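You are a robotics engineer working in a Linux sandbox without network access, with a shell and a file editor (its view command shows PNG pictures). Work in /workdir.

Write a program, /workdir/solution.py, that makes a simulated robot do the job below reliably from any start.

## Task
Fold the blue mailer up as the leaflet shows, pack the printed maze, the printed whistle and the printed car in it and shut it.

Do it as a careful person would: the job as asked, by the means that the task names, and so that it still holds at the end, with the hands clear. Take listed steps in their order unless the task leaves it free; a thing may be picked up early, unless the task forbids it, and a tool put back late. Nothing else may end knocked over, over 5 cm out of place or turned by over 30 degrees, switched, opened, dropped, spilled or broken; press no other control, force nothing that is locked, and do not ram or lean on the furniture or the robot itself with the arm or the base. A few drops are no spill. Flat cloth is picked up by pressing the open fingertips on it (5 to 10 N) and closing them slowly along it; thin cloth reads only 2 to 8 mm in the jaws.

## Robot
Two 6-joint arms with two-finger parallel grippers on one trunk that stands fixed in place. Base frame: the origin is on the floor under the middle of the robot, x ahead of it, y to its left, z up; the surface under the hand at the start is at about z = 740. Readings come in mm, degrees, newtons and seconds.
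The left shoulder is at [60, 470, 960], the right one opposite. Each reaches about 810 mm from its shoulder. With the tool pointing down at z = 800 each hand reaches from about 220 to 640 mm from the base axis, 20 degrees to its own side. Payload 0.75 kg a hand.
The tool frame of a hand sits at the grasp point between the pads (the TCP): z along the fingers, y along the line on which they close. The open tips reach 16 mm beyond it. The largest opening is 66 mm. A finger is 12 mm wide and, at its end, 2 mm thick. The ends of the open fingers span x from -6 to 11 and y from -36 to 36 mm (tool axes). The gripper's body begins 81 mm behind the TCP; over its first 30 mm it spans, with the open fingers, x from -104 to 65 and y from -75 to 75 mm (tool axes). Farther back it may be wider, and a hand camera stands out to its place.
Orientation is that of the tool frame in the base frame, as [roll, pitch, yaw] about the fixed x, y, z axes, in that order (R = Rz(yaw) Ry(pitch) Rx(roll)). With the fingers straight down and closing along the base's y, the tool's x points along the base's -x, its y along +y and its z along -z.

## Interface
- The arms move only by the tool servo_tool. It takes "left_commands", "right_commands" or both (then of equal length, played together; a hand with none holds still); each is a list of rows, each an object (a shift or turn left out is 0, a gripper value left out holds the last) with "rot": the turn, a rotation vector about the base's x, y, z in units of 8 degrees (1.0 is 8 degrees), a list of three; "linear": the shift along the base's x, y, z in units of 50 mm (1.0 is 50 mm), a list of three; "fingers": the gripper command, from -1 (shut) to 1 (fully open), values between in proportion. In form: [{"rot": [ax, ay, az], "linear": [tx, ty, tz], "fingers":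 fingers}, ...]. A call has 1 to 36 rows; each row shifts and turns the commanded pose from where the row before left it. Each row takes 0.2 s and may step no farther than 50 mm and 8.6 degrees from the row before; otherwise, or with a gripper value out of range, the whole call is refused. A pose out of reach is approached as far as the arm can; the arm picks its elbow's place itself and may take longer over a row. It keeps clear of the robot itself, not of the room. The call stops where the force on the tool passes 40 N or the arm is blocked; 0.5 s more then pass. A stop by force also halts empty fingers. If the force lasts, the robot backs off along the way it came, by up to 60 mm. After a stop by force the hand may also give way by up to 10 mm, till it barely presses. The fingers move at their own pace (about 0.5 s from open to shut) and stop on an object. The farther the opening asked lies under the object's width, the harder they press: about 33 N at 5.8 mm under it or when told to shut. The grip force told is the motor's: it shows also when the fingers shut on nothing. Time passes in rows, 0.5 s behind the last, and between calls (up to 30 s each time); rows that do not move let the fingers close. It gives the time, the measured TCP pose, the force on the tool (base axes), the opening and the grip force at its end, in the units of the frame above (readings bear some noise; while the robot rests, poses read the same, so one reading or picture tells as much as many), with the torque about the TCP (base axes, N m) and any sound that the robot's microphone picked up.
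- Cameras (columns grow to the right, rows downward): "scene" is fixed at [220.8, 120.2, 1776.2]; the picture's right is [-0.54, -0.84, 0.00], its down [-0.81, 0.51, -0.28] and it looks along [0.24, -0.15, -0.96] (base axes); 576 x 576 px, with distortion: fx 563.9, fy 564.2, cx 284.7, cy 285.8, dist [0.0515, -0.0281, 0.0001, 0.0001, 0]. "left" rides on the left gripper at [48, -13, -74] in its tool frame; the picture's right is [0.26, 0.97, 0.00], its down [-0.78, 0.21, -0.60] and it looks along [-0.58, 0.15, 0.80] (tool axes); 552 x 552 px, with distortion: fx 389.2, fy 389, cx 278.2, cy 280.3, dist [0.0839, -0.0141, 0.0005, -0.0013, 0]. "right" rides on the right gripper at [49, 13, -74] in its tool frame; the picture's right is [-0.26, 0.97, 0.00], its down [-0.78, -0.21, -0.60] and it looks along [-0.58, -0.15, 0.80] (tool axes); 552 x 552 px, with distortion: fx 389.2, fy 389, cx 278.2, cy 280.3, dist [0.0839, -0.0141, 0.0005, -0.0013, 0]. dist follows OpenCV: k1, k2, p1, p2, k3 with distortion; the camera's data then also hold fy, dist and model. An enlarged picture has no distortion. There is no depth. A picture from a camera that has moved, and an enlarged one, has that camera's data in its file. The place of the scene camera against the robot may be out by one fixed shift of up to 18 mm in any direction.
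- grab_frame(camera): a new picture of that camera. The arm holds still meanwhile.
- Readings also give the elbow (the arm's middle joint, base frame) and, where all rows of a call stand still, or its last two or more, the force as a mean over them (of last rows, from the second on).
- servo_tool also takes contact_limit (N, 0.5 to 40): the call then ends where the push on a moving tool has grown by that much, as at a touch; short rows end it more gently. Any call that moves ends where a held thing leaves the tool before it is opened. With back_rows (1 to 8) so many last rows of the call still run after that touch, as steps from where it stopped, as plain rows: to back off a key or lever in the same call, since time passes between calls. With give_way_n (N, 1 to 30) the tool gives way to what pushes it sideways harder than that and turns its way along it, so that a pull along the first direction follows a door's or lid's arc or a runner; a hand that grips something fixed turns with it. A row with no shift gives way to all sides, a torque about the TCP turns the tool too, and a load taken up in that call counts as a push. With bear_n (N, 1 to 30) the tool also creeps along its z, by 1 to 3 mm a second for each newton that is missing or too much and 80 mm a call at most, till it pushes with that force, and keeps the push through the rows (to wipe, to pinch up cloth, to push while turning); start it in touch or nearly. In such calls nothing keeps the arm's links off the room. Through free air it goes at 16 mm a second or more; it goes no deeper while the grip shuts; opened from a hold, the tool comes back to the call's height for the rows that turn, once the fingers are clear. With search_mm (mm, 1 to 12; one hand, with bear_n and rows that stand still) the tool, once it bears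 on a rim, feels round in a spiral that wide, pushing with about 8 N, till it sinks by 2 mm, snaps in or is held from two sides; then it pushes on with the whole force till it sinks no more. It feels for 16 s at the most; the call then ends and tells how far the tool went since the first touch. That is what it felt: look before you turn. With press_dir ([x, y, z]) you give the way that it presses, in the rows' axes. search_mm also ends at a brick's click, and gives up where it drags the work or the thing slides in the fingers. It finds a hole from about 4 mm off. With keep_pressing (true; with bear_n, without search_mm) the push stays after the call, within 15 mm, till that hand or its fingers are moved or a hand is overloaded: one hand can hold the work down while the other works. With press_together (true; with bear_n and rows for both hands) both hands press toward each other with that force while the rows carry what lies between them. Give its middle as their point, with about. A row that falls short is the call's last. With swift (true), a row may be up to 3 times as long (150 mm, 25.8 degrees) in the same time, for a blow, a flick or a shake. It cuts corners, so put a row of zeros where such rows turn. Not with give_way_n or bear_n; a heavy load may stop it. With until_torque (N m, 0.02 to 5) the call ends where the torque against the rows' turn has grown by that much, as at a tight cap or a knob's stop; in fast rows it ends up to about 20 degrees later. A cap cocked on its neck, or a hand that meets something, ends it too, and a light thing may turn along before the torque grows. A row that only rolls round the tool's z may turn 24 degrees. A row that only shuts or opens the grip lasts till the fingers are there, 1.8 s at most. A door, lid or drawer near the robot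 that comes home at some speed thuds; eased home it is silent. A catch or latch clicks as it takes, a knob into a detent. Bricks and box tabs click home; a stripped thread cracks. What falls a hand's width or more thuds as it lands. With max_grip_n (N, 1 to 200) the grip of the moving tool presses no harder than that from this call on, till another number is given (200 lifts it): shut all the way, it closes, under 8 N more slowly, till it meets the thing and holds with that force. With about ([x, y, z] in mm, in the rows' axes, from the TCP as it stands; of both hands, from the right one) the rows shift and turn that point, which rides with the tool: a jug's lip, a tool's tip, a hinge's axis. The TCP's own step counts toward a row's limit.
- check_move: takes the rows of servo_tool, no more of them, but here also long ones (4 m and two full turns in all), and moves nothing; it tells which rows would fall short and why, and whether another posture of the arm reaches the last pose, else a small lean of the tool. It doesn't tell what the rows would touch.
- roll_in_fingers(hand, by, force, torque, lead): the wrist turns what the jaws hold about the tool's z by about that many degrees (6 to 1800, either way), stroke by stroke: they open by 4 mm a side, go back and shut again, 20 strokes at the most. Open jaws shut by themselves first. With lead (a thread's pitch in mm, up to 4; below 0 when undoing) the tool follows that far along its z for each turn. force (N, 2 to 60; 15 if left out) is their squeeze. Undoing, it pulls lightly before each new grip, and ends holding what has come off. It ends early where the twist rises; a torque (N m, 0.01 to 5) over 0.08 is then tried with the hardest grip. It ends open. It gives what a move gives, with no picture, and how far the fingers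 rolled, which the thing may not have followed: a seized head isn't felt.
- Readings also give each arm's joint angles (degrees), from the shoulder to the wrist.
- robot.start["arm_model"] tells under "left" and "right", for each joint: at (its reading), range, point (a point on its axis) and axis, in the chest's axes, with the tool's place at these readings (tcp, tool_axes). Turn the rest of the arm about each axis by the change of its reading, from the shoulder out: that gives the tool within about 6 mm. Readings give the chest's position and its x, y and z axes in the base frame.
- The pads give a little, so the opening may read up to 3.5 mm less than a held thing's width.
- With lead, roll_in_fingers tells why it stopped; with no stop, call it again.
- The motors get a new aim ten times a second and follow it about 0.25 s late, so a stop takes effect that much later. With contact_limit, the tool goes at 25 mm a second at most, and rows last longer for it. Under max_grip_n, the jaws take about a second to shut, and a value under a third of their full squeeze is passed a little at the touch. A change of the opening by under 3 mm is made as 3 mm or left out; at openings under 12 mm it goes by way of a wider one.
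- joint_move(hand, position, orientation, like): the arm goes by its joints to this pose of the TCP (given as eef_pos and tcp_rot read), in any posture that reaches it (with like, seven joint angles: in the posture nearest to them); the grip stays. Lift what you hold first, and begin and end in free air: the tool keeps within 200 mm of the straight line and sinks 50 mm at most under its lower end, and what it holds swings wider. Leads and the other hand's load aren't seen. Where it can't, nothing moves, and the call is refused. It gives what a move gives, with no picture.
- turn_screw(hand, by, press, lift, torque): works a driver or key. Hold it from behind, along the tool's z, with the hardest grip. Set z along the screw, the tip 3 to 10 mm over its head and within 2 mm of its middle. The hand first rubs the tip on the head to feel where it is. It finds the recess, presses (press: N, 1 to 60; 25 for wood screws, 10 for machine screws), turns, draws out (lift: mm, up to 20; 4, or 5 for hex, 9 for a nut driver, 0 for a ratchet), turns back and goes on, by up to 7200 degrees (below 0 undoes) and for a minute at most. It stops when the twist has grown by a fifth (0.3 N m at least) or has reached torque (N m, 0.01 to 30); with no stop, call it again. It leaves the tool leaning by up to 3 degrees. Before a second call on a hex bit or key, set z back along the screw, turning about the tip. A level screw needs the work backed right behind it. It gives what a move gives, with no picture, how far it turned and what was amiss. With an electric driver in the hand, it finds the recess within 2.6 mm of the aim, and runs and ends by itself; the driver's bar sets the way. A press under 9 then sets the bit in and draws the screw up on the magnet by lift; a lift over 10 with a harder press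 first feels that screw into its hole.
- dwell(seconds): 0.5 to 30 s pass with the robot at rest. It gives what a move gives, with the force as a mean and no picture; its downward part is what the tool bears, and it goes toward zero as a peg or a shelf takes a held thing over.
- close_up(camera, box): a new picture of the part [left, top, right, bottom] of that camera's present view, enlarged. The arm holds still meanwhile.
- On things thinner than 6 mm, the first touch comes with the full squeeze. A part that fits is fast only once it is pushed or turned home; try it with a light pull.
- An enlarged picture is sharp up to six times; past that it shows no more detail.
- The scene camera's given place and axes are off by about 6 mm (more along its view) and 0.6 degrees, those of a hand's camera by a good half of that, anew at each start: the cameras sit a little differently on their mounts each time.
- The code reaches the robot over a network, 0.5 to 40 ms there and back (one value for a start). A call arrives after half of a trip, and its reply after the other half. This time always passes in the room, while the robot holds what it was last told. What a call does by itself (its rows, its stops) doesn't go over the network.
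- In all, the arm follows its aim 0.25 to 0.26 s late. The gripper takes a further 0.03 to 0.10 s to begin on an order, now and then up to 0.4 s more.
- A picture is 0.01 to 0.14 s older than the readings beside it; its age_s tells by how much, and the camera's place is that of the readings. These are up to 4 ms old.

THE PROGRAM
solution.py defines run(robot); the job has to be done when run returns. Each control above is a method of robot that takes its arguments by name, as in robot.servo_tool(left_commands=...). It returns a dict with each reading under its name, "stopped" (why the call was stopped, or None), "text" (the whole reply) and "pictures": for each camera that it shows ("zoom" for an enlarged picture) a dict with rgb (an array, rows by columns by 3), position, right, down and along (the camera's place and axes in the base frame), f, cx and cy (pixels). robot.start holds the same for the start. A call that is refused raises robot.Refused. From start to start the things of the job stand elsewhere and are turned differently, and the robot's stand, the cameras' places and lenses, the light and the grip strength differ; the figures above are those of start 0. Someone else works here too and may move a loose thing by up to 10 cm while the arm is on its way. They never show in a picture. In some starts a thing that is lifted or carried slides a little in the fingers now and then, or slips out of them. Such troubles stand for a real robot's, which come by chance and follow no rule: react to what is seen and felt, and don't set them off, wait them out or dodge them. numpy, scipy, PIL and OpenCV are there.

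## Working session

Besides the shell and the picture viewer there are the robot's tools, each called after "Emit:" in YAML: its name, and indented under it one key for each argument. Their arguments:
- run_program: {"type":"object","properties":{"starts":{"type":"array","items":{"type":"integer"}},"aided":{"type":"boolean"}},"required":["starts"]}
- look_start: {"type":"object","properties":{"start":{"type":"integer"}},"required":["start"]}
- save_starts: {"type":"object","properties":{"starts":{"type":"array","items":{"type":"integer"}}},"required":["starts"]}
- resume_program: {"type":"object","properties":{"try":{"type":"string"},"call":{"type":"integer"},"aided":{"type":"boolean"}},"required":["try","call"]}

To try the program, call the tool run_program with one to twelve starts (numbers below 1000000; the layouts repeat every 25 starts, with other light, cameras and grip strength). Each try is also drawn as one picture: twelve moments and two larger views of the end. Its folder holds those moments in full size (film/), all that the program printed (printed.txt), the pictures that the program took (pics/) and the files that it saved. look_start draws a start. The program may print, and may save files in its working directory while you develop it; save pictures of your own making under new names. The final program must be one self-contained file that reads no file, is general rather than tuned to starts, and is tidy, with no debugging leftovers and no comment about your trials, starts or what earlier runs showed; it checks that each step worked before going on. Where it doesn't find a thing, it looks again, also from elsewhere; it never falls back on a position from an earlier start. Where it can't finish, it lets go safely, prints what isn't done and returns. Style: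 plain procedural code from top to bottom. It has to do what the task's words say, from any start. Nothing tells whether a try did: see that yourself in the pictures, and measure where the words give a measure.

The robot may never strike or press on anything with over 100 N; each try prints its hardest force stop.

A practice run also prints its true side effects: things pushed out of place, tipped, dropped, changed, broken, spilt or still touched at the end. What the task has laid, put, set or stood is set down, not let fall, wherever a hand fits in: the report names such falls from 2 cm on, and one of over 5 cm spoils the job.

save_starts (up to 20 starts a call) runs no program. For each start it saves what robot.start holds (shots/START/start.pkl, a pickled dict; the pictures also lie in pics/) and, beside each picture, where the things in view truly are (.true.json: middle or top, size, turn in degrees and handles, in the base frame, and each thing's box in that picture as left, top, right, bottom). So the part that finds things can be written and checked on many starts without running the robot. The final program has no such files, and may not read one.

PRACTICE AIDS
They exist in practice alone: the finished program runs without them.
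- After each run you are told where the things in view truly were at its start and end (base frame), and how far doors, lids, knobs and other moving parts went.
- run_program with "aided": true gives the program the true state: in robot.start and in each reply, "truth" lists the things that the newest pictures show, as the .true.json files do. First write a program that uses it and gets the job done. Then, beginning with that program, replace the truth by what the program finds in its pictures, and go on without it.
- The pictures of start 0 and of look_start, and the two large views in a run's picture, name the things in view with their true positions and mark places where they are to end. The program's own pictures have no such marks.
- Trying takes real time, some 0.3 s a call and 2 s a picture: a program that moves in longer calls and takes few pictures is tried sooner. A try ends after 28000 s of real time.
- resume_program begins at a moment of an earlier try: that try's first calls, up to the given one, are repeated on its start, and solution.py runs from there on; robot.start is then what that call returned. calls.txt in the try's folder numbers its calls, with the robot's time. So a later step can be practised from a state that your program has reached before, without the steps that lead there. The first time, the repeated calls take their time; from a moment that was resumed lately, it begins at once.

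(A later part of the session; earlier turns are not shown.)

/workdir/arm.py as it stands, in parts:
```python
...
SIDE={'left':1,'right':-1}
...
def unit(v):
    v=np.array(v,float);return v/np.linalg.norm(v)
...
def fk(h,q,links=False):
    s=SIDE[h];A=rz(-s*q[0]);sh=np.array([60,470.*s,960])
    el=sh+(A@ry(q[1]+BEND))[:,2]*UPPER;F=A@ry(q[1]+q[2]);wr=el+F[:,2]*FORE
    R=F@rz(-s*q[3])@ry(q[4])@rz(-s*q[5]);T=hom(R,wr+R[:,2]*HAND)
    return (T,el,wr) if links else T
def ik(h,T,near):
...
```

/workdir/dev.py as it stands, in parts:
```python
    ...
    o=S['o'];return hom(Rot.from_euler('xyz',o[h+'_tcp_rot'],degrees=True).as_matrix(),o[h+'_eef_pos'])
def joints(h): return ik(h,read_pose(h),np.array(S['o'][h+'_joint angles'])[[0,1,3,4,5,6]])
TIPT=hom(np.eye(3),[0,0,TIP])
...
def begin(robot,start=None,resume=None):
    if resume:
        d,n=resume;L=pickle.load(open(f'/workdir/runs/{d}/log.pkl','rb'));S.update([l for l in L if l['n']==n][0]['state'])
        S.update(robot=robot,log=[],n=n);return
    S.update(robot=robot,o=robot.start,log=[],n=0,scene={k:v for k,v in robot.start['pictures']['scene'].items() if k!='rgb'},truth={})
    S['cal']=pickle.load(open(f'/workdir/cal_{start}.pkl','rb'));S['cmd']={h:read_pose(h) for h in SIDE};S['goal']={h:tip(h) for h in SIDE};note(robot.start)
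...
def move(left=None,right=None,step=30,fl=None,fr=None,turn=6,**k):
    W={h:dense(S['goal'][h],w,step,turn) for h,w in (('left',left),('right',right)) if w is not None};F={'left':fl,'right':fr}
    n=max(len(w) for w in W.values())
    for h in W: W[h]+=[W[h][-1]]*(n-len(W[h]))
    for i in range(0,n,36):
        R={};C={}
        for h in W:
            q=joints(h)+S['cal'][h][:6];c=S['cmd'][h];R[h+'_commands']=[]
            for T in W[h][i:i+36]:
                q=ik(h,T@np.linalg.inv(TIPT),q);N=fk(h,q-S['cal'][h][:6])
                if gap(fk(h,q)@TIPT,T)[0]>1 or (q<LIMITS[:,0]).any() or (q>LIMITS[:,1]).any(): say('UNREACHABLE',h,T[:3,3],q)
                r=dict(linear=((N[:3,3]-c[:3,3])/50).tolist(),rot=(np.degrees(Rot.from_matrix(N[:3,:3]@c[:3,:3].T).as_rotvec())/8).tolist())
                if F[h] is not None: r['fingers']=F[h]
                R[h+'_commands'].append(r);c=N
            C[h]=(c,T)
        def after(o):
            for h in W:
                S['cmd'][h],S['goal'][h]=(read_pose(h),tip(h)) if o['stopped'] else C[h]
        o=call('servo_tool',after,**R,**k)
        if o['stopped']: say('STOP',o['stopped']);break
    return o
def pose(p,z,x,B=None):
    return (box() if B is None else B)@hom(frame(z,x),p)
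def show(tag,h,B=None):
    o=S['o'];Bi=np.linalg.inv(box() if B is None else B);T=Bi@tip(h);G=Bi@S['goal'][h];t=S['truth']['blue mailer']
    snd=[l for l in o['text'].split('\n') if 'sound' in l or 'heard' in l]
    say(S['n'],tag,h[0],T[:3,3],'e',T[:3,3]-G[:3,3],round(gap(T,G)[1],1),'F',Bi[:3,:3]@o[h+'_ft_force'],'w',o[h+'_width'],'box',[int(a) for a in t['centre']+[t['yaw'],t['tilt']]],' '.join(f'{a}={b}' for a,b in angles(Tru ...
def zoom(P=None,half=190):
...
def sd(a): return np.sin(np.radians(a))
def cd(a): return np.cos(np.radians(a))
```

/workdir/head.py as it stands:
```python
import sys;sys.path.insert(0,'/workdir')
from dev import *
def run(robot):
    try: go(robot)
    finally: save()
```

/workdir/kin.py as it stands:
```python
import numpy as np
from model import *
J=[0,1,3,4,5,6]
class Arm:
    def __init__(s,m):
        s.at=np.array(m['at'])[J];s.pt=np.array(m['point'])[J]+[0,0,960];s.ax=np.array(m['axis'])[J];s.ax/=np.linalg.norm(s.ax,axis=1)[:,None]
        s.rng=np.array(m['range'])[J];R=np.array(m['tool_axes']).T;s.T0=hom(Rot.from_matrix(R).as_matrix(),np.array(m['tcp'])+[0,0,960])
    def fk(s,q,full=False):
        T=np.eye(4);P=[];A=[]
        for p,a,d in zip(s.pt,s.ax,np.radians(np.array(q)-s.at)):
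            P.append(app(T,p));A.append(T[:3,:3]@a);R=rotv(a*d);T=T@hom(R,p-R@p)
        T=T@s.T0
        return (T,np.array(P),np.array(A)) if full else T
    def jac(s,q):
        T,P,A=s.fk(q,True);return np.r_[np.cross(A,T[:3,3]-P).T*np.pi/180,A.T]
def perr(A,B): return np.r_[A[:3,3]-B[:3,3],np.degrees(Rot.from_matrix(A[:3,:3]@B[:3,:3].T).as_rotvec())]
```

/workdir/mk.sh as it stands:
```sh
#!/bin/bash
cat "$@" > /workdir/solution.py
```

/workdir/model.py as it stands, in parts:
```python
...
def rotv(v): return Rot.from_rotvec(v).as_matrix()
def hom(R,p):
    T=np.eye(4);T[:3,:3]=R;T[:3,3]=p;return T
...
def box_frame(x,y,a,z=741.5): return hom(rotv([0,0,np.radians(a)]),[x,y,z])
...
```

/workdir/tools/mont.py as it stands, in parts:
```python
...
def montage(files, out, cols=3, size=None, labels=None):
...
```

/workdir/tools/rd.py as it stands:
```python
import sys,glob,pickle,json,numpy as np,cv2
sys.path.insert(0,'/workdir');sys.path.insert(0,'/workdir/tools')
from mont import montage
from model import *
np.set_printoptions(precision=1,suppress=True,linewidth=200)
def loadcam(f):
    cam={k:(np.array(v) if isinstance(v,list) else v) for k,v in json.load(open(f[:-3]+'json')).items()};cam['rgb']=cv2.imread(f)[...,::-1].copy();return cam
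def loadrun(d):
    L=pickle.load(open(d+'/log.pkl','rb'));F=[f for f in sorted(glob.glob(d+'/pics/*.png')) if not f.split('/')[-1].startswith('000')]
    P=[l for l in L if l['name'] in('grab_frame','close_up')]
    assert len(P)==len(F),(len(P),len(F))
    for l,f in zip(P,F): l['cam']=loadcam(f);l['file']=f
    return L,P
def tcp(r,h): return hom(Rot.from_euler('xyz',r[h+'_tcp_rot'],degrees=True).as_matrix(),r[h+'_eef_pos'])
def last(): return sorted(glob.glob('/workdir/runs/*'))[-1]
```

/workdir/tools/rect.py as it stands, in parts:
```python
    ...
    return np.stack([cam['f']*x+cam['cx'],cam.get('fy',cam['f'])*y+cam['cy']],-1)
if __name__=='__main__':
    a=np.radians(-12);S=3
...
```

View /workdir/view/a.png

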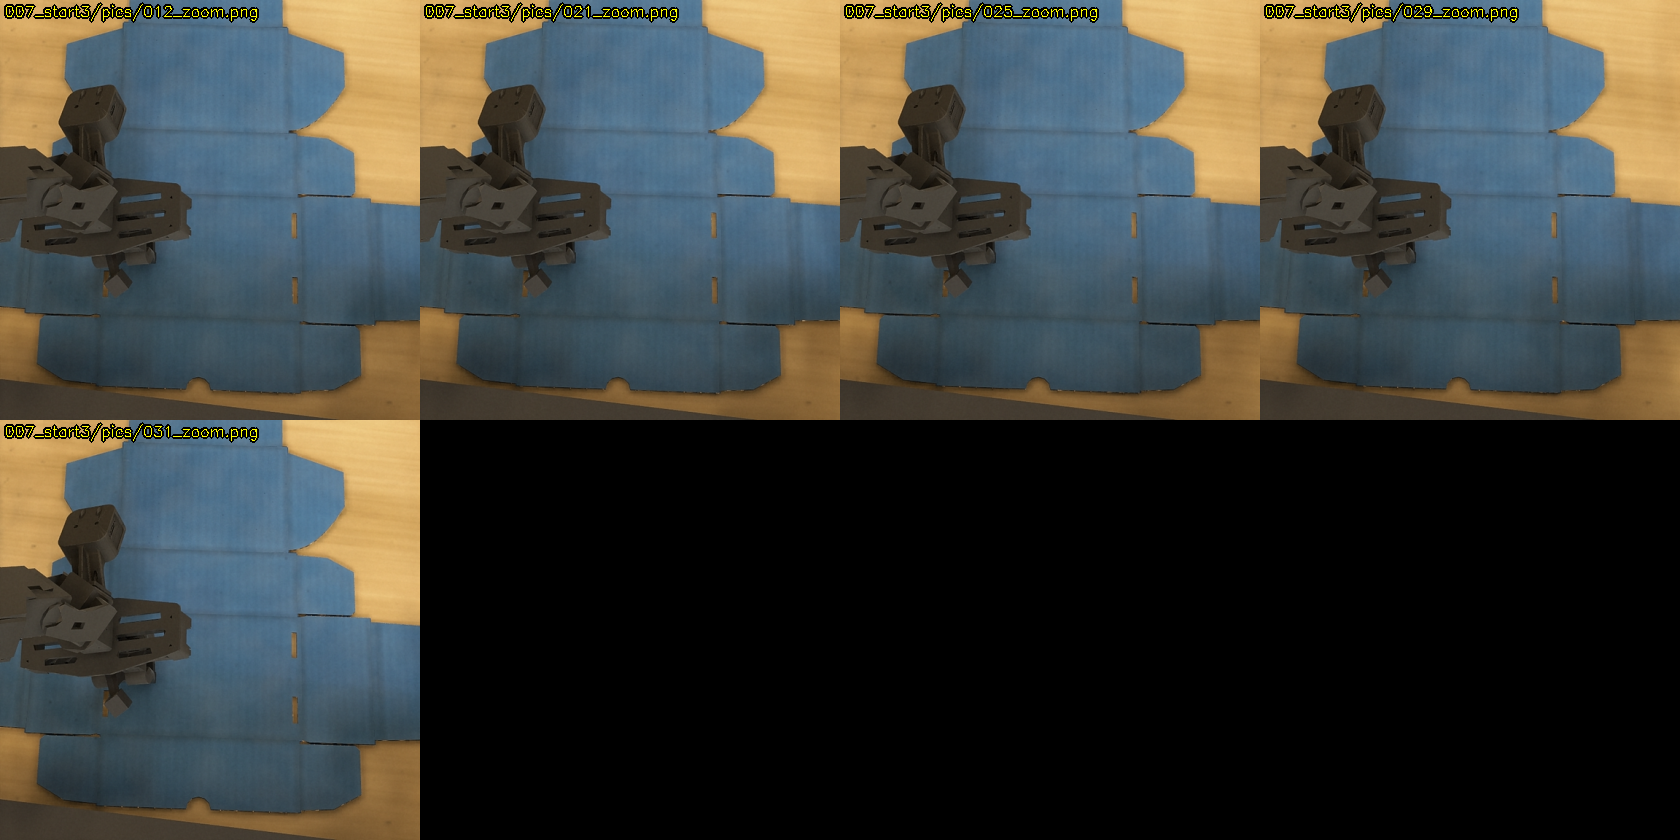

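```bash
cd /workdir; cat > exp/e5.py <<'E'
def go(robot):
    begin(robot,3);B=box_frame(340,0,0,740);rng=np.random.default_rng(0)
    for i in range(14):
        T={}
        for h,s in SIDE.items():
            while 1:
                yaw=rng.uniform(-90,90);z=unit([rng.uniform(-.3,.6),-s*rng.uniform(-.2,.9),-1])
                P=pose([rng.uniform(-30,150),s*rng.uniform(130,260),rng.uniform(70,170)],z,[-cd(yaw),-sd(yaw),0],B)
                q=ik(h,P@np.linalg.inv(TIPT),joints(h))
                if 25<q[2]<135 and 25<q[4]<110 and abs(q[5])<160 and abs(q[3])<70: break
            T[h]=P
        move([T['left']],[T['right']],fl=-1,fr=-1)
        for k in range(8):
            d=[hom(np.eye(3),unit(rng.normal(size=3))*rng.choice([2,5,15,30])) for _ in range(2)]
            T={h:dd@T[h] for h,dd in zip(T,d)}
            move([T['left']],[T['right']],step=rng.choice([4,10,30]))
            if k==7: move([T['left']]*3,[T['right']]*3)
E
./mk.sh head.py exp/e5.py
cat > tools/trk.py <<'E'
from rd import *
from arm import *
import matplotlib
E
cat > tools/trk.py <<'E'
from rd import *
from arm import *
def jac(h,q):
    T=fk(h,q);Jm=np.zeros((6,6))
    for j in range(6):
        U=fk(h,q+np.eye(6)[j]*.01);Jm[:,j]=np.r_[(U[:3,3]-T[:3,3])/1000,Rot.from_matrix(U[:3,:3]@T[:3,:3].T).as_rotvec()]/np.radians(.01)
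    return Jm
def data(d,h):
    L=pickle.load(open(d+'/log.pkl','rb'));D=[]
    for l in L:
        if l['name']!='servo_tool': continue
        r=l['read'];qr=np.array(r[h+'_joint angles'])[[0,1,3,4,5,6]];q=ik(h,tcp(r,h),qr);qc=ik(h,l['state']['cmd'][h],q)
        D.append((q,qc,jac(h,q).T@np.r_[r[h+'_ft_force'],r[h+'_moment']]))
    return [np.array(a) for a in zip(*D)]
def scatter(x,y,c=None,size=300,t=''):
    im=np.full((size,size,3),255,np.uint8);a,b=x.min(),x.max();e,f=y.min(),y.max()
    for i in range(len(x)): cv2.circle(im,(int(10+(x[i]-a)/(b-a+1e-9)*(size-20)),int(size-10-(y[i]-e)/(f-e+1e-9)*(size-20))),2,(200,0,0) if c is None else (int(255*c[i]),0,int(255*(1-c[i]))),-1)
    cv2.putText(im,f'{t} x {a:.1f}..{b:.1f} y {e:.2f}..{f:.2f}',(20,size-4),0,.4,(0,0,0));return im
if __name__=='__main__':
    ims=[]
    for h in SIDE:
        q,qc,tau=data(sys.argv[1],h);e=qc-q;n=np.arange(len(q))
        dq=np.r_[np.zeros((1,6)),np.diff(q,axis=0)]
        ims+=[scatter(e[:,j],tau[:,j],n/n.max(),t='e,tau') for j in range(6)]
        ims+=[scatter(np.clip(dq[:,j],-3,3),e[:,j],n/n.max(),t='dq,e') for j in range(6)]
    montage(ims,'view/a.png',6,labels=['']*24)
E
```

```text
(no output)
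```

Emit:
run_program:
  starts: [3]
  aided: true

```text
start 3: the program ran to its end; ended at 192 s after 140 calls; force stops 0; side effects: none; picture: runs/008_start3/film.png
truly, at the start (base frame, mm): blue mailer middle [325.0, -43.0, 741.0], turned -85.0 degrees; printed maze middle [397.0, 268.0, 748.0], turned -177.0 degrees; blue mailer inside top [329.0, -43.0, 743.0], turned -85.0 degrees; printed whistle middle [603.0, 107.0, 748.0], turned -79.0 degrees; printed car middle [510.0, 215.0, 749.0], turned -163.0 degrees; blue mailer back wall middle [417.0, -36.0, 741.0], turned to -0.0 degrees (shut 90.0, open 0.0); blue mailer right outer wall middle [336.0, -169.0, 741.0], turned to -0.0 degrees (shut 90.0, open 0.0); blue mailer front wall middle [234.0, -51.0, 741.0], turned to 0.0 degrees (shut 90.0, open 0.0); blue mailer right back ear middle [425.0, -152.0, 741.0], turned to 0.0 degrees (shut 90.0, open 0.0); blue mailer left outer wall middle [315.0, 82.0, 741.0], turned to -0.0 degrees (shut 90.0, open 0.0); blue mailer right wall top middle [339.0, -205.0, 741.0], turned to 0.0 degrees (shut 90.0, open 0.0); blue mailer left back ear middle [406.0, 80.0, 741.0], turned to 0.0 degrees (shut 90.0, open 0.0); blue mailer right front ear middle [245.0, -167.0, 741.0], turned to -0.0 degrees (shut 90.0, open 0.0); blue mailer lid middle [506.0, -29.0, 741.0], turned to -0.0 degrees (shut 90.0, open 0.0); blue mailer left front ear middle [226.0, 65.0, 741.0], turned to -0.0 degrees (shut 90.0, open 0.0); blue mailer right lid wing middle [515.0, -134.0, 741.0], turned to 0.0 degrees (shut 90.0, open 0.0)
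truly, at the end (base frame, mm): blue mailer middle [325.0, -43.0, 741.0], turned -85.0 degrees; printed maze middle [397.0, 268.0, 748.0], turned -177.0 degrees; blue mailer inside top [329.0, -43.0, 743.0], turned -85.0 degrees; printed whistle middle [603.0, 107.0, 748.0], turned -79.0 degrees; printed car middle [510.0, 215.0, 749.0], turned -163.0 degrees; blue mailer left back ear middle [406.0, 80.0, 741.0], turned to 0.0 degrees (shut 90.0, open 0.0); blue mailer left inner wall middle [309.0, 153.0, 741.0], turned to 0.0 degrees (shut 90.0, open 0.0); blue mailer left wall top middle [312.0, 118.0, 741.0], turned to 0.0 degrees (shut 90.0, open 0.0); blue mailer left lid wing middle [498.0, 77.0, 741.0], turned to 0.0 degrees (shut 90.0, open 0.0); transfer tape middle [285.0, 230.0, 750.0], turned -99.0 degrees; blue mailer left outer wall middle [315.0, 82.0, 741.0], turned to -0.0 degrees (shut 90.0, open 0.0); blue mailer right back ear middle [425.0, -152.0, 741.0], turned to 0.0 degrees (shut 90.0, open 0.0); blue mailer right wall top middle [339.0, -205.0, 741.0], turned to 0.0 degrees (shut 90.0, open 0.0); blue mailer right outer wall middle [336.0, -169.0, 741.0], turned to -0.0 degrees (shut 90.0, open 0.0); blue mailer right inner wall middle [341.0, -240.0, 741.0], turned to 0.0 degrees (shut 90.0, open 0.0); blue mailer right lid wing middle [515.0, -134.0, 741.0], turned to 0.0 degrees (shut 90.0, open 0.0)
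truly, parts that move: blue mailer back wall turns from 90 (shut) to 0 (open) degrees: -0 at the start, -0 to -0 on the way, -0 at the end; blue mailer right outer wall turns from 90 (shut) to 0 (open) degrees: -0 at the start, -0 to -0 on the way, -0 at the end; blue mailer front wall turns from 90 (shut) to 0 (open) degrees: 0 at the start, 0 to 0 on the way, 0 at the end; blue mailer right back ear turns from 90 (shut) to 0 (open) degrees: 0 at the start, 0 to 0 on the way, 0 at the end; blue mailer left outer wall turns from 90 (shut) to 0 (open) degrees: -0 at the start, -0 to -0 on the way, -0 at the end; blue mailer right wall top turns from 90 (shut) to 0 (open) degrees: 0 at the start, 0 to 0 on the way, 0 at the end; blue mailer left back ear turns from 90 (shut) to 0 (open) degrees: 0 at the start, 0 to 0 on the way, 0 at the end; blue mailer right front ear turns from 90 (shut) to 0 (open) degrees: -0 at the start, -0 to -0 on the way, -0 at the end
```

```bash
cd /workdir; d=$(ls -d runs/* | tail -1); cat $d/out.txt; python3 tools/trk.py $d
```

```text
cat: runs/008_start3/out.txt: No such file or directory
```

View /workdir/view/a.png

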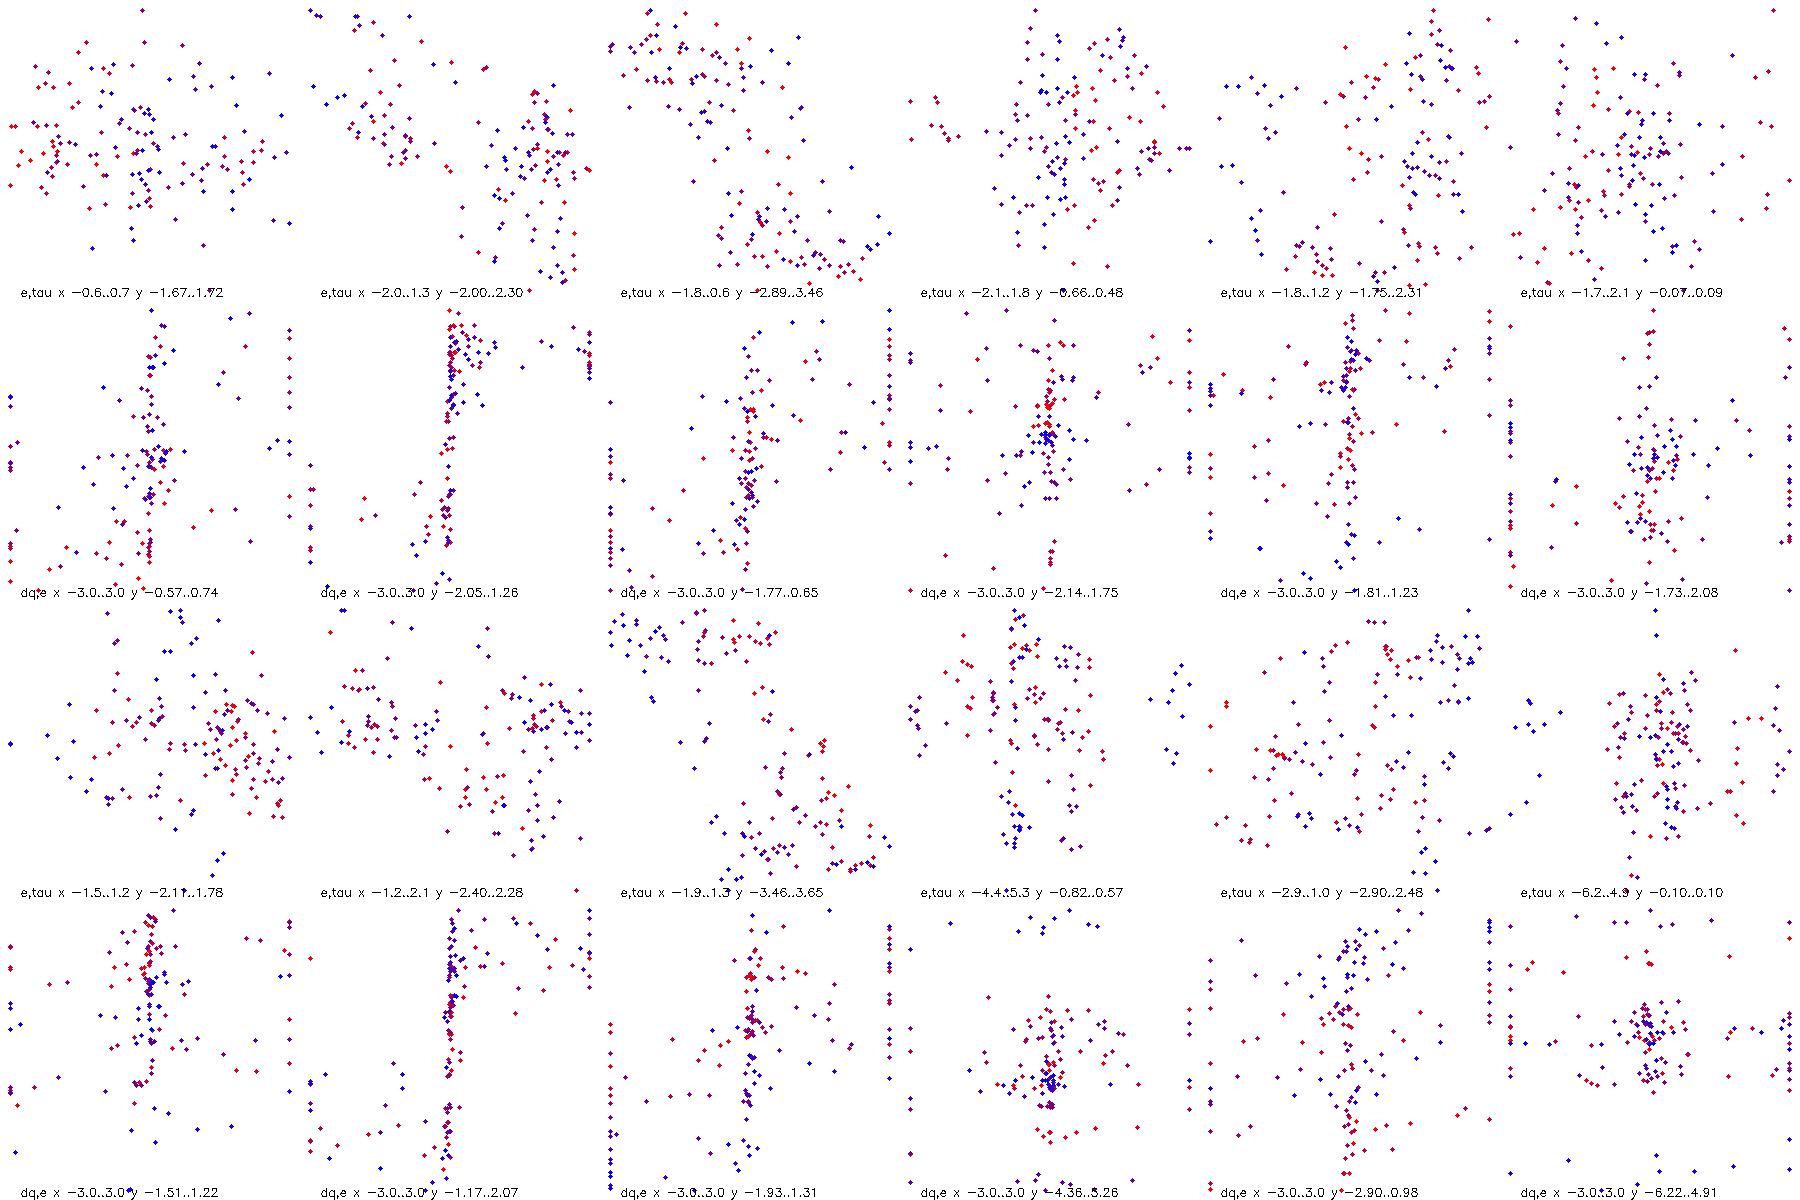

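```bash
cd /workdir; cat > tools/trk2.py <<'E'
from trk import *
from kin import perr
d=sys.argv[1];L=pickle.load(open(d+'/log.pkl','rb'));h='right';prev=None
for l in L[:42]:
    r=l['read'];T=tcp(r,h);C=l['state']['cmd'][h];q=ik(h,T,np.array(r[h+'_joint angles'])[[0,1,3,4,5,6]])
    if prev is not None: print(l['n'],len(l['k'][h+'_commands']),round(r['clock']-prev[3],1),'dcmd',perr(C,prev[1])[:3],'dread',perr(T,prev[0])[:3],'e',perr(C,T),'F',np.array(r[h+'_ft_force']),'dq',(q-prev[2]))
    prev=T,C,q,r['clock']
print(L[12]['read']['text'])
E
python3 tools/trk2.py runs/008_start3
```

```text
2 1 0.7 dcmd [-1.1  0.6  1.5] dread [-1.  -0.4 -0.2] e [ -1.3   0.  -11.   -1.2  -0.3   0.1] F [0.8 1.5 2. ] dq [-0.1 -0.   0.2  0.2  0.1 -0.2]
3 8 2.1 dcmd [  6.2 -28.6  -6.1] dread [  6.1 -27.9  -5.6] e [ -1.2  -0.7 -11.5  -1.4  -0.3   0.3] F [1.  0.9 1.8] dq [-4.8  0.3  1.  -0.8  1.3 -4.2]
4 1 0.7 dcmd [-0.4  2.4  4.4] dread [-1.5 -0.4  0.2] e [-0.1  2.1 -7.3 -1.3 -0.9  0.4] F [-0.2  0.7 -0.5] dq [-0.   0.1 -0.1 -0.2  0.6  0.5]
5 2 0.9 dcmd [ 2.5 -2.8 14.5] dread [-3.8 -2.3  3.9] e [ 6.2  1.6  3.3 -0.7 -2.8  0.1] F [-1.4  0.9 -6.2] dq [-0.2 -0.1 -0.6 -1.1  2.3  1.7]
6 1 0.7 dcmd [ 0.   0.9 -1.8] dread [ 0.1 -0.1  0.4] e [ 6.1  2.6  1.1 -0.7 -2.8  0.1] F [ 0.2 -1.  -3.7] dq [-0.  -0.  -0.  -0.   0.1  0. ]
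7 8 2.1 dcmd [-14.   -9.7 -25.1] dread [ -8.1  -7.4 -15.8] e [ 0.2  0.3 -8.2 -1.  -1.3 -0.5] F [4.9 0.8 1.1] dq [-0.8  0.   3.7  1.1 -3.5 -4.6]
8 3 1.2 dcmd [ 1.   0.4 -1.7] dread [ 0.4 -0.4 -0.3] e [ 0.8  1.1 -9.5 -1.1 -1.2 -0.4] F [1.1 0.5 3. ] dq [-0.1 -0.   0.1  0.1 -0.2 -0.1]
9 2 0.9 dcmd [ 1.6 -1.1 -0.6] dread [ 0.5 -0.8 -0.4] e [ 1.9  0.8 -9.7 -1.  -1.1 -0.2] F [-2.   0.2  3.2] dq [-0.1  0.   0.  -0.  -0.1 -0. ]
10 3 1.1 dcmd [0. 0. 0.] dread [ 0.1 -0.1 -0.1] e [ 1.8  0.9 -9.6 -1.  -1.1 -0.2] F [-2.1  0.1  2.4] dq [-0.  0. -0. -0. -0. -0.]
11 10 2.5 dcmd [87.  38.3 54.6] dread [86.1 34.9 50.4] e [ 2.7  4.3 -5.4 -1.  -1.  -0.7] F [-6.1 -6.3 -2.1] dq [ 25.5  -4.2  -9.7 -66.8 -17.6  83.6]
12 3 1.1 dcmd [ 7.2 28.8  4.5] dread [ 7.5 29.   5.6] e [ 2.4  4.1 -6.5 -0.7 -0.8 -0.8] F [-5.5 -6.7 -1.1] dq [ 2.9  3.6 -6.1 -0.3  3.5  1.7]
13 3 1.3 dcmd [ 10.1  -1.7 -10.8] dread [  7.9   0.  -11.7] e [ 4.6  2.3 -5.5 -0.7 -1.1 -0.6] F [-7.3 -4.8  0.7] dq [-0.8  2.1 -0.6 -0.1 -1.4  0. ]
14 4 1.4 dcmd [  8.3 -12.2   2.4] dread [  9.4 -11.9   0.2] e [ 3.5  2.  -3.3 -0.4 -1.2 -0.6] F [-5.4 -2.   0.8] dq [-2.2  0.  -0.1  0.6 -0.6 -2.5]
15 3 1.1 dcmd [1.6 0.8 0.9] dread [2.  1.  2.3] e [ 3.1  1.8 -4.7 -0.6 -1.  -0.7] F [-7.4 -5.4 -1.2] dq [-0.1  0.  -0.5  0.3  0.  -0.5]
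16 1 0.7 dcmd [-0.2 -1.  -1.7] dread [ 0.9 -0.2  0. ] e [ 2.   1.1 -6.4 -0.7 -1.  -0.8] F [-3.5 -0.6  1.8] dq [-0.1  0.1 -0.1  0.  -0.1 -0.1]
17 3 1.1 dcmd [ 6.1  8.1 28.3] dread [ 6.9  5.3 21.6] e [ 1.2  3.8  0.3 -0.4 -1.3 -0.4] F [-5.4 -5.5 -2.4] dq [ 0.  -0.  -4.6  1.9  4.8 -2.6]
18 4 1.3 dcmd [13.9  3.9  4.9] dread [12.6  6.5  9.8] e [ 2.5  1.2 -4.7 -0.8 -0.9 -0.7] F [-7.7 -5.5 -1.6] dq [-0.4  1.4 -3.9  1.   1.5 -1.8]
19 8 2.1 dcmd [-1.9 -0.1 -0.8] dread [0.2 0.1 0.1] e [ 0.4  1.  -5.6 -0.8 -0.9 -0.7] F [-1.7 -1.2  1.5] dq [-0.   0.  -0.1  0.   0.  -0. ]
20 3 1.1 dcmd [-0.  0. -0.] dread [ 0.  -0.1 -0.1] e [ 0.4  1.1 -5.5 -0.8 -0.9 -0.7] F [-2.  -0.7  0.7] dq [-0. -0.  0. -0. -0. -0.]
21 22 5.0 dcmd [-77.9 -37.4 -42.4] dread [-78.3 -37.2 -51.4] e [ 0.8  1.   3.5  1.6 -0.6 -0.4] F [ 9.2  4.7 -1.6] dq [-12.1  -4.8  14.8  38.5   1.1  88.3]
22 1 0.7 dcmd [  1.1 -19.6  22.1] dread [  0.2 -18.5  20.7] e [ 1.7 -0.2  4.9  1.3 -0.6  0.4] F [ 5.2  2.4 -3.5] dq [-2.8 -3.3  0.1  0.1  3.5 -1.4]
23 1 0.7 dcmd [15.3 24.9 -6. ] dread [12.  21.2  5.5] e [ 5.   3.6 -6.6  0.9  0.5  0.5] F [-7.9 -3.2 -1.1] dq [ 2.3  2.3 -4.1 -0.5  0.2  2.6]
24 1 0.7 dcmd [-12.8   7.4  -2.5] dread [-7.1  9.9 -4.9] e [-0.7  1.1 -4.2  1.   0.2  0.4] F [6.4 1.5 1.6] dq [ 1.9  0.2  0.7 -0.2 -1.   1.7]
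25 1 0.8 dcmd [  2.7  -3.7 -14.3] dread [ 2.2 -1.9 -7.2] e [ -0.2  -0.7 -11.3   0.7   1.1   0.1] F [1.3 1.8 4.4] dq [-0.3  0.3  1.2  0.4 -2.3 -1.3]
26 3 1.1 dcmd [-25.9 -12.   -9.7] dread [-25.9 -13.3 -21.6] e [-0.3  0.5  0.6  1.4 -0.6  0.2] F [ 8.3  5.  -1.5] dq [-0.1 -1.7  7.   0.8 -3.2 -1.1]
27 2 0.9 dcmd [ 9.3 10.1 -5.9] dread [5.9 5.8 2. ] e [ 3.1  4.8 -7.3  1.   0.4  0.1] F [-7.4 -4.1  0.9] dq [ 0.5  0.6 -1.1 -0.1 -0.6  0.3]
28 2 1.0 dcmd [ 4.6 -1.5  1.2] dread [5.7 1.2 0.6] e [ 2.   2.1 -6.7  0.8  0.8  0.2] F [-8.5 -2.6 -0.3] dq [-0.2  0.6 -1.   0.  -0.  -0.1]
29 3 1.1 dcmd [-8.2 28.8 -0.7] dread [-8.6 26.1 -0.2] e [ 2.4  4.7 -7.2  1.3  0.4  0.4] F [-6.8 -4.5  1.1] dq [ 4.4  1.1 -1.7 -1.3  0.   5.5]
30 3 1.1 dcmd [-0.  0.  0.] dread [0.2 0.4 0.2] e [ 2.2  4.3 -7.4  1.3  0.4  0.4] F [-6.3 -4.4  0.5] dq [ 0.   0.  -0.1 -0.   0.1  0.1]
31 22 4.9 dcmd [-33.4 -14.5 -13.6] dread [-34.4 -13.  -12.9] e [ 3.2  2.8 -8.1 -1.  -1.1  0.3] F [-8.6 -2.2  0.6] dq [  -7.8    2.     3.9   18.8    9.4 -146.7]
32 1 0.7 dcmd [-26.4  -9.5  10.7] dread [-21.2  -8.3   4.7] e [-2.   1.6 -2.1 -0.8 -1.6  0.2] F [ 8.3  3.2 -2.8] dq [ 0.1 -3.8  4.4  0.1  0.  -0.1]
33 1 0.7 dcmd [ 0.3 -0.6  4.9] dread [-2.7 -1.   2.8] e [ 1.1  1.9 -0.  -0.6 -2.1  0.3] F [ 3.9  1.4 -4.5] dq [ 0.  -0.5  0.1 -0.3  0.8  0.7]
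34 1 0.8 dcmd [-1.2  1.1  1.1] dread [-0.5  0.6  1.9] e [ 0.3  2.4 -0.8 -0.6 -2.   0.4] F [ 5.5  1.7 -4.7] dq [ 0.1 -0.3  0.   0.   0.1  0.3]
35 3 1.1 dcmd [-15.4 -10.5 -23.8] dread [-16.3  -9.  -20.7] e [ 1.2  0.9 -3.9 -0.9 -2.  -0.3] F [ 8.6  4.9 -2.7] dq [-0.3 -0.1  5.3  1.9 -4.  -4.3]
36 1 0.7 dcmd [-0.9 -0.5  1.7] dread [ 0.  -0.6 -0.5] e [ 0.3  1.  -1.6 -0.9 -2.  -0.2] F [ 9.3  4.1 -4.1] dq [-0.1  0.   0.1  0.1 -0.1 -0.1]
37 3 1.1 dcmd [-0.  0. -2.] dread [-1.  -0.1 -0.4] e [ 1.2  1.2 -3.2 -0.9 -2.  -0.2] F [ 8.3  2.3 -1.6] dq [ 0.1 -0.1  0.2  0.1 -0.1 -0.1]
38 1 0.7 dcmd [ -5.4 -29.2   0.9] dread [ -3.9 -26.4   1.1] e [-0.3 -1.7 -3.4 -1.  -1.8  0.1] F [ 8.   3.3 -3.3] dq [-4.4 -2.4  3.  -0.8  0.9 -3.6]
39 1 0.7 dcmd [-3.  -3.6  1.6] dread [-2.6 -4.6  2.4] e [-0.7 -0.7 -4.2 -0.8 -1.7  0.2] F [ 7.9  4.6 -4.8] dq [-0.5 -1.1  0.7 -0.6  0.3  0.2]
40 3 1.2 dcmd [-0.  0.  0.] dread [-0.4 -0.3  0. ] e [-0.3 -0.4 -4.2 -0.7 -1.7  0.2] F [ 6.5  3.3 -4. ] dq [-0.  -0.   0.  -0.1  0.1  0.1]
41 21 4.8 dcmd [111.7 141.9  28.3] dread [110.4 137.9  32.2] e [ 1.   3.7 -8.2 -0.3  0.6  0.3] F [-4.7 -6.7  0.5] dq [ 24.7   9.7 -21.9 -38.3 -23.2 120.9]
42 4 1.3 dcmd [11.9  1.9 -9. ] dread [  9.3   2.5 -10.9] e [ 3.6  3.1 -6.2  0.   0.2  0.1] F [-7.  -5.7  1. ] dq [-0.7  2.6 -1.7  0.7 -0.4 -1.3]
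clock: 18.3
left_eef_pos: [424.4, 196.7, 890.0]
left_tcp_rot: [-158.9, -9.6, -135.2]
left_ft_force: [6.6, -4.2, -3.6]
left_moment: [0.04, -0.08, 0.01]
left_width: 0.0
left_gripper_force: 24.0
left_joint angles: [30.9, 15.4, 0.0, 106.8, 21.4, 41.2, 63.3]
left_elbow: [178.0, 399.9, 1232.9]
right_eef_pos: [442.7, -224.6, 917.6]
right_tcp_rot: [-161.1, 18.9, -136.5]
right_ft_force: [-7.3, -4.8, 0.7]
right_moment: [-0.15, 0.2, -0.16]
right_width: 0.0
right_gripper_force: 22.0
right_joint angles: [40.4, 12.4, 0.0, 106.2, -25.9, 44.6, 15.9]
right_elbow: [153.9, -390.1, 1240.2]
left joints allow a turn about the tool's z of: [240.0, -110.0]
right joints allow a turn about the tool's z of: [160.0, -190.0]
chest position: [0.2, 0.0, 960.1]
chest axes: [[1.0, 0.0, 0.0], [0.0, 1.0, 0.0], [0.0, 0.0, 1.0]]
```

```bash
cd /workdir; cat > tools/trk3.py <<'E'
from trk import *
from kin import perr
def grav(h,q):
    def U(q):
        T,el,wr=fk(h,q,True);return 9.81*(0.9*(el[2]+960)/2+0.9*(el[2]+wr[2])/2+0.9*(wr[2]*.45+T[2,3]*.55))/1000
    return np.array([(U(q+np.eye(6)[j]*.01)-U(q))/np.radians(.01) for j in range(6)])
d=sys.argv[1];L=pickle.load(open(d+'/log.pkl','rb'));ims=[]
for h in SIDE:
    Q=[];C=[]
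    for l in L:
        r=l['read'];Q.append(ik(h,tcp(r,h),np.array(r[h+'_joint angles'])[[0,1,3,4,5,6]]));C.append(l['state']['cmd'][h])
    Q=np.array(Q);G=np.array([grav(h,q) for q in Q]);tau=np.array([jac(h,q).T@np.r_[l['read'][h+'_ft_force'],l['read'][h+'_moment']] for q,l in zip(Q,L)])
    def cmds(x): return np.array([ik(h,hom(c[:3,:3]@rotv(np.radians(x[3:6])),c[:3,3]+x[:3]),q) for c,q in zip(C,Q)])
    def f(x):
        qc=cmds(x);r=[]
        for i in range(1,len(Q)):
            if i%10==0: continue
            c=qc[i]-x[12:18]*G[i];p=np.clip(Q[i-1],c-x[6:12],c+x[6:12]);r.append((p-Q[i])*[1,1,1,.5,.5,.3])
        return np.r_[np.concatenate(r),x[12:18]*.1]
    r=least_squares(f,np.r_[np.zeros(6),np.full(6,.3),np.zeros(6)],loss='soft_l1',f_scale=.1);x=r.x
    np.set_printoptions(precision=2);print(h,x,r.fun[:-6].reshape(-1,6).std(0),G.mean(0))
    e=cmds(x)-Q;dq=np.r_[np.zeros((1,6)),np.diff(Q,axis=0)];n=np.arange(len(Q))
    ims+=[scatter(e[:,j],tau[:,j],n/n.max(),t='e,tau') for j in range(6)]
    ims+=[scatter(np.clip(dq[:,j],-3,3),e[:,j],n/n.max(),t='dq,e') for j in range(6)]
montage(ims,'view/a.png',6,labels=['']*24)
E
python3 tools/trk3.py runs/008_start3
```

```text
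left [-0.44  0.52  6.12  0.62 -0.69 -0.02  0.16  1.13  0.48  0.18  0.29  0.22 -0.    0.18  0.05  0.61 -0.16  0.  ] [0.09 0.11 0.17 0.12 0.07 0.09] [ 0.   -7.13 -3.49  0.21 -0.09  0.  ]
right [ 0.3  -0.1  12.75 -1.28 -0.87 -0.03  0.19  1.14  0.6   0.23  0.33  0.2  -0.    0.18  0.1   0.55  0.26  0.  ] [0.11 0.15 0.19 0.14 0.08 0.1 ] [ 0.   -6.36 -3.46  0.24 -0.04  0.  ]
```

View /workdir/view/a.png

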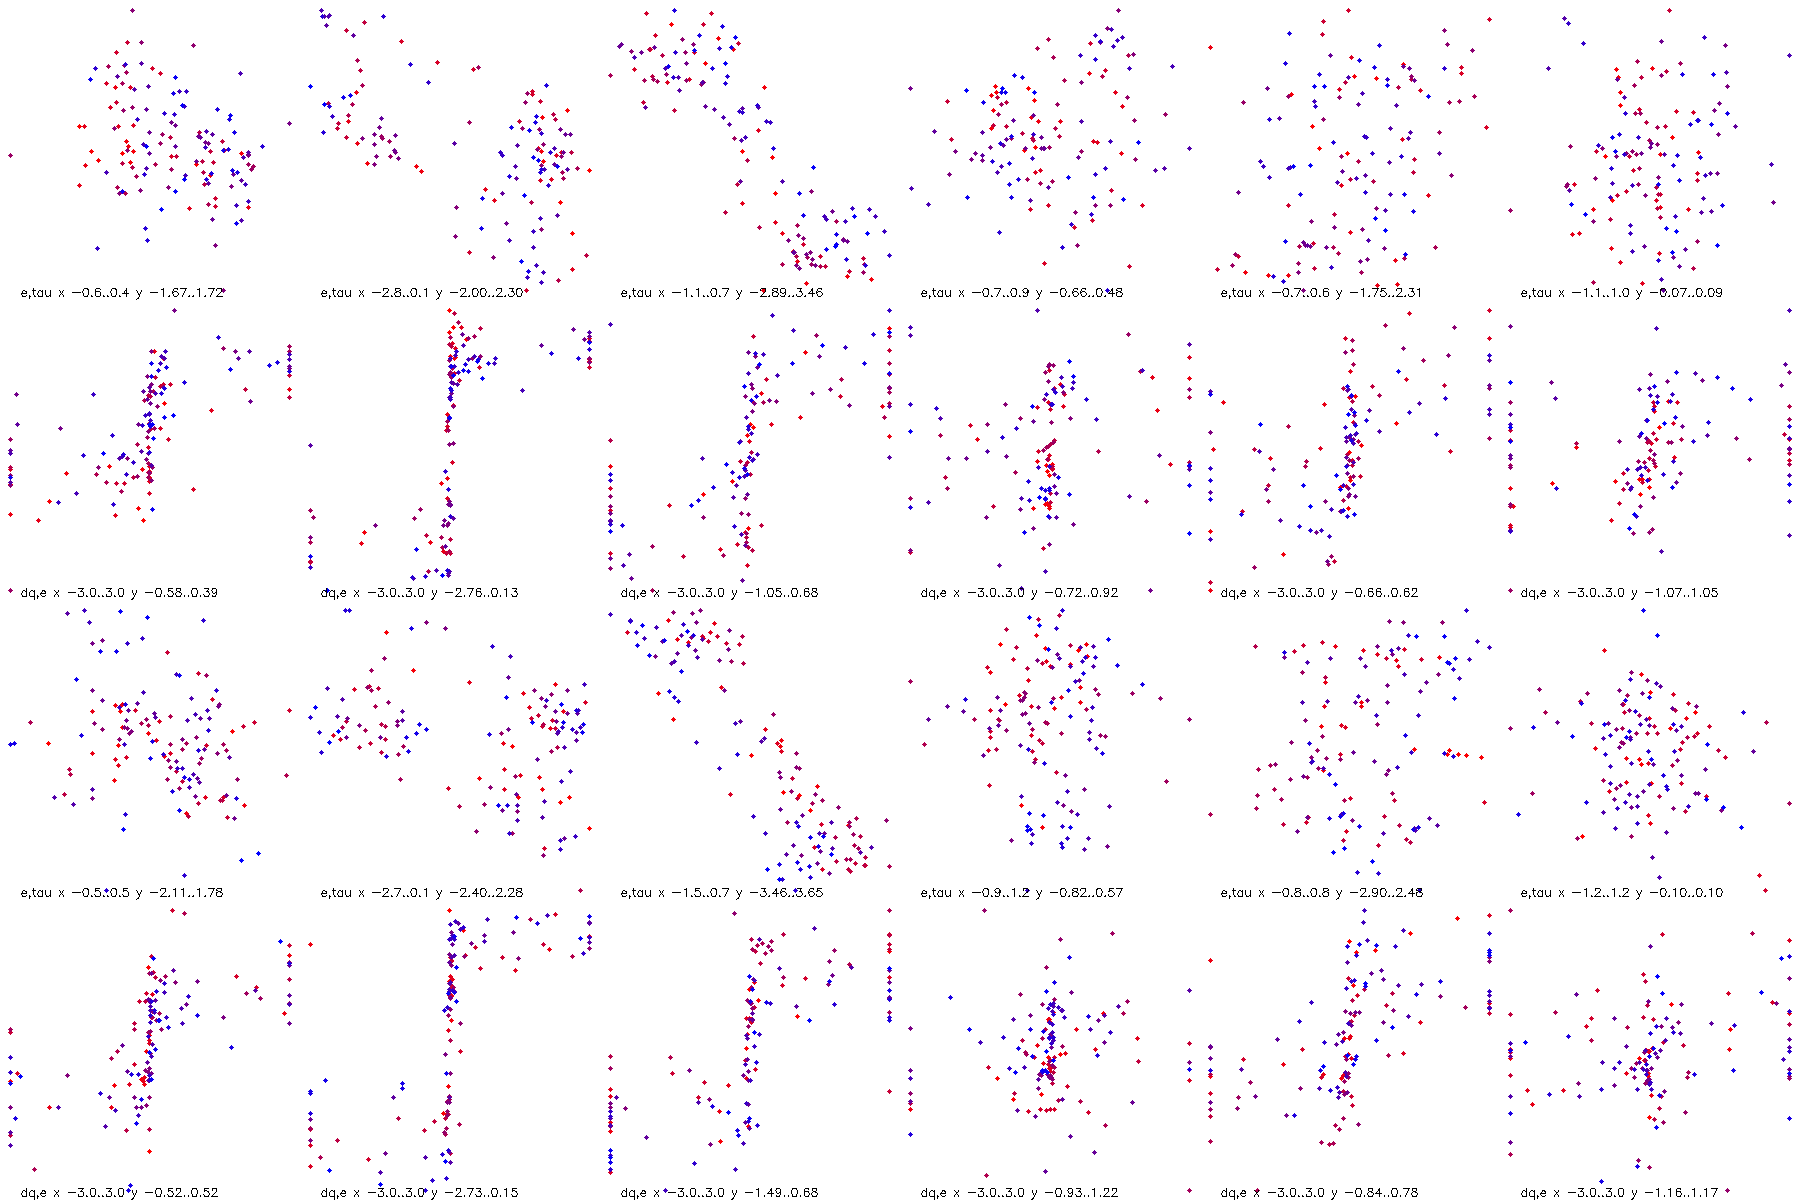

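```bash
cd /workdir; cat > tools/trk4.py <<'E'
from trk import *
exec(open('/workdir/tools/trk3.py').read().split("d=sys.argv")[0])
np.set_printoptions(precision=2)
d=sys.argv[1];L=pickle.load(open(d+'/log.pkl','rb'));ims=[]
for h in SIDE:
    Q=[];C=[]
    for l in L:
        r=l['read'];Q.append(ik(h,tcp(r,h),np.array(r[h+'_joint angles'])[[0,1,3,4,5,6]]));C.append(l['state']['cmd'][h])
    Q=np.array(Q);G=np.array([grav(h,q) for q in Q]);W=np.array([np.r_[l['read'][h+'_ft_force'],l['read'][h+'_moment']] for l in L]);JJ=np.array([jac(h,q) for q in Q])
    def cmds(x): return np.array([ik(h,hom(c[:3,:3]@rotv(np.radians(x[3:6])),c[:3,3]+x[:3]),q) for c,q in zip(C,Q)])
    x0={'left':[-.44,.52,6.12,.62,-.69,0],'right':[.3,-.1,12.75,-1.28,-.87,0]}[h]
    e=cmds(np.array(x0))-Q-np.array([0,.18,.08,.5,0,0])*G
    for name,Wt in (('raw',W),('Fonly',W*[1,1,1,0,0,0])):
        tau=np.einsum('nij,ni->nj',JJ,Wt);print(h,name,[round(np.corrcoef(e[:,j],tau[:,j])[0,1],2) for j in range(5)],[round(np.polyfit(e[:,j],tau[:,j],1)[0],2) for j in range(5)])
    def f(k): return (np.linalg.solve(JJ.transpose(0,2,1),(-k*e)[...,None])[:,:3,0]-W[:,:3]).ravel()
    r=least_squares(f,np.ones(6));print(r.x,r.fun.reshape(-1,3).std(0),W.std(0))
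    def f(k):
        A=JJ*np.r_[1,1,1,[k[6]]*3][None,:,None]
        w=np.linalg.solve(A@A.transpose(0,2,1)+k[7]**2*np.eye(6),A@(-k[:6]*e)[...,None])[...,0]
        return (w[:,:3]-W[:,:3]).ravel()
    r=least_squares(f,np.r_[np.ones(6),.2,.02]);print(r.x,r.fun.reshape(-1,3).std(0))
E
python3 tools/trk4.py runs/008_start3
```

```text
left raw [np.float64(-0.31), np.float64(-0.56), np.float64(-0.86), np.float64(0.13), np.float64(0.31)] [np.float64(-1.01), np.float64(-0.57), np.float64(-3.85), np.float64(0.1), np.float64(1.24)]
left Fonly [np.float64(-0.31), np.float64(-0.51), np.float64(-0.86), np.float64(0.2), np.float64(0.4)] [np.float64(-1.11), np.float64(-0.56), np.float64(-3.98), np.float64(0.17), np.float64(1.69)]
[ 1.04  1.46  1.77  0.15  0.09 -0.25] [2.12 1.33 0.86] [5.7  3.65 2.6  0.09 0.13 0.1 ]
[ 1.01  1.46  1.77  0.13  0.09 -0.23 -1.33  0.  ] [2.12 1.33 0.86]
right raw [np.float64(-0.26), np.float64(-0.31), np.float64(-0.88), np.float64(0.08), np.float64(0.21)] [np.float64(-0.93), np.float64(-0.29), np.float64(-3.85), np.float64(0.08), np.float64(0.85)]
right Fonly [np.float64(-0.29), np.float64(-0.28), np.float64(-0.89), np.float64(0.12), np.float64(0.33)] [np.float64(-1.14), np.float64(-0.29), np.float64(-3.97), np.float64(0.12), np.float64(1.35)]
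[ 0.96  1.45  1.69  0.07  0.23 -0.14] [2.36 1.25 0.98] [6.73 3.69 2.46 0.09 0.17 0.11]
[ 0.96  1.45  1.69  0.07  0.23 -0.14 -1.05 -0.  ] [2.36 1.25 0.98]
```

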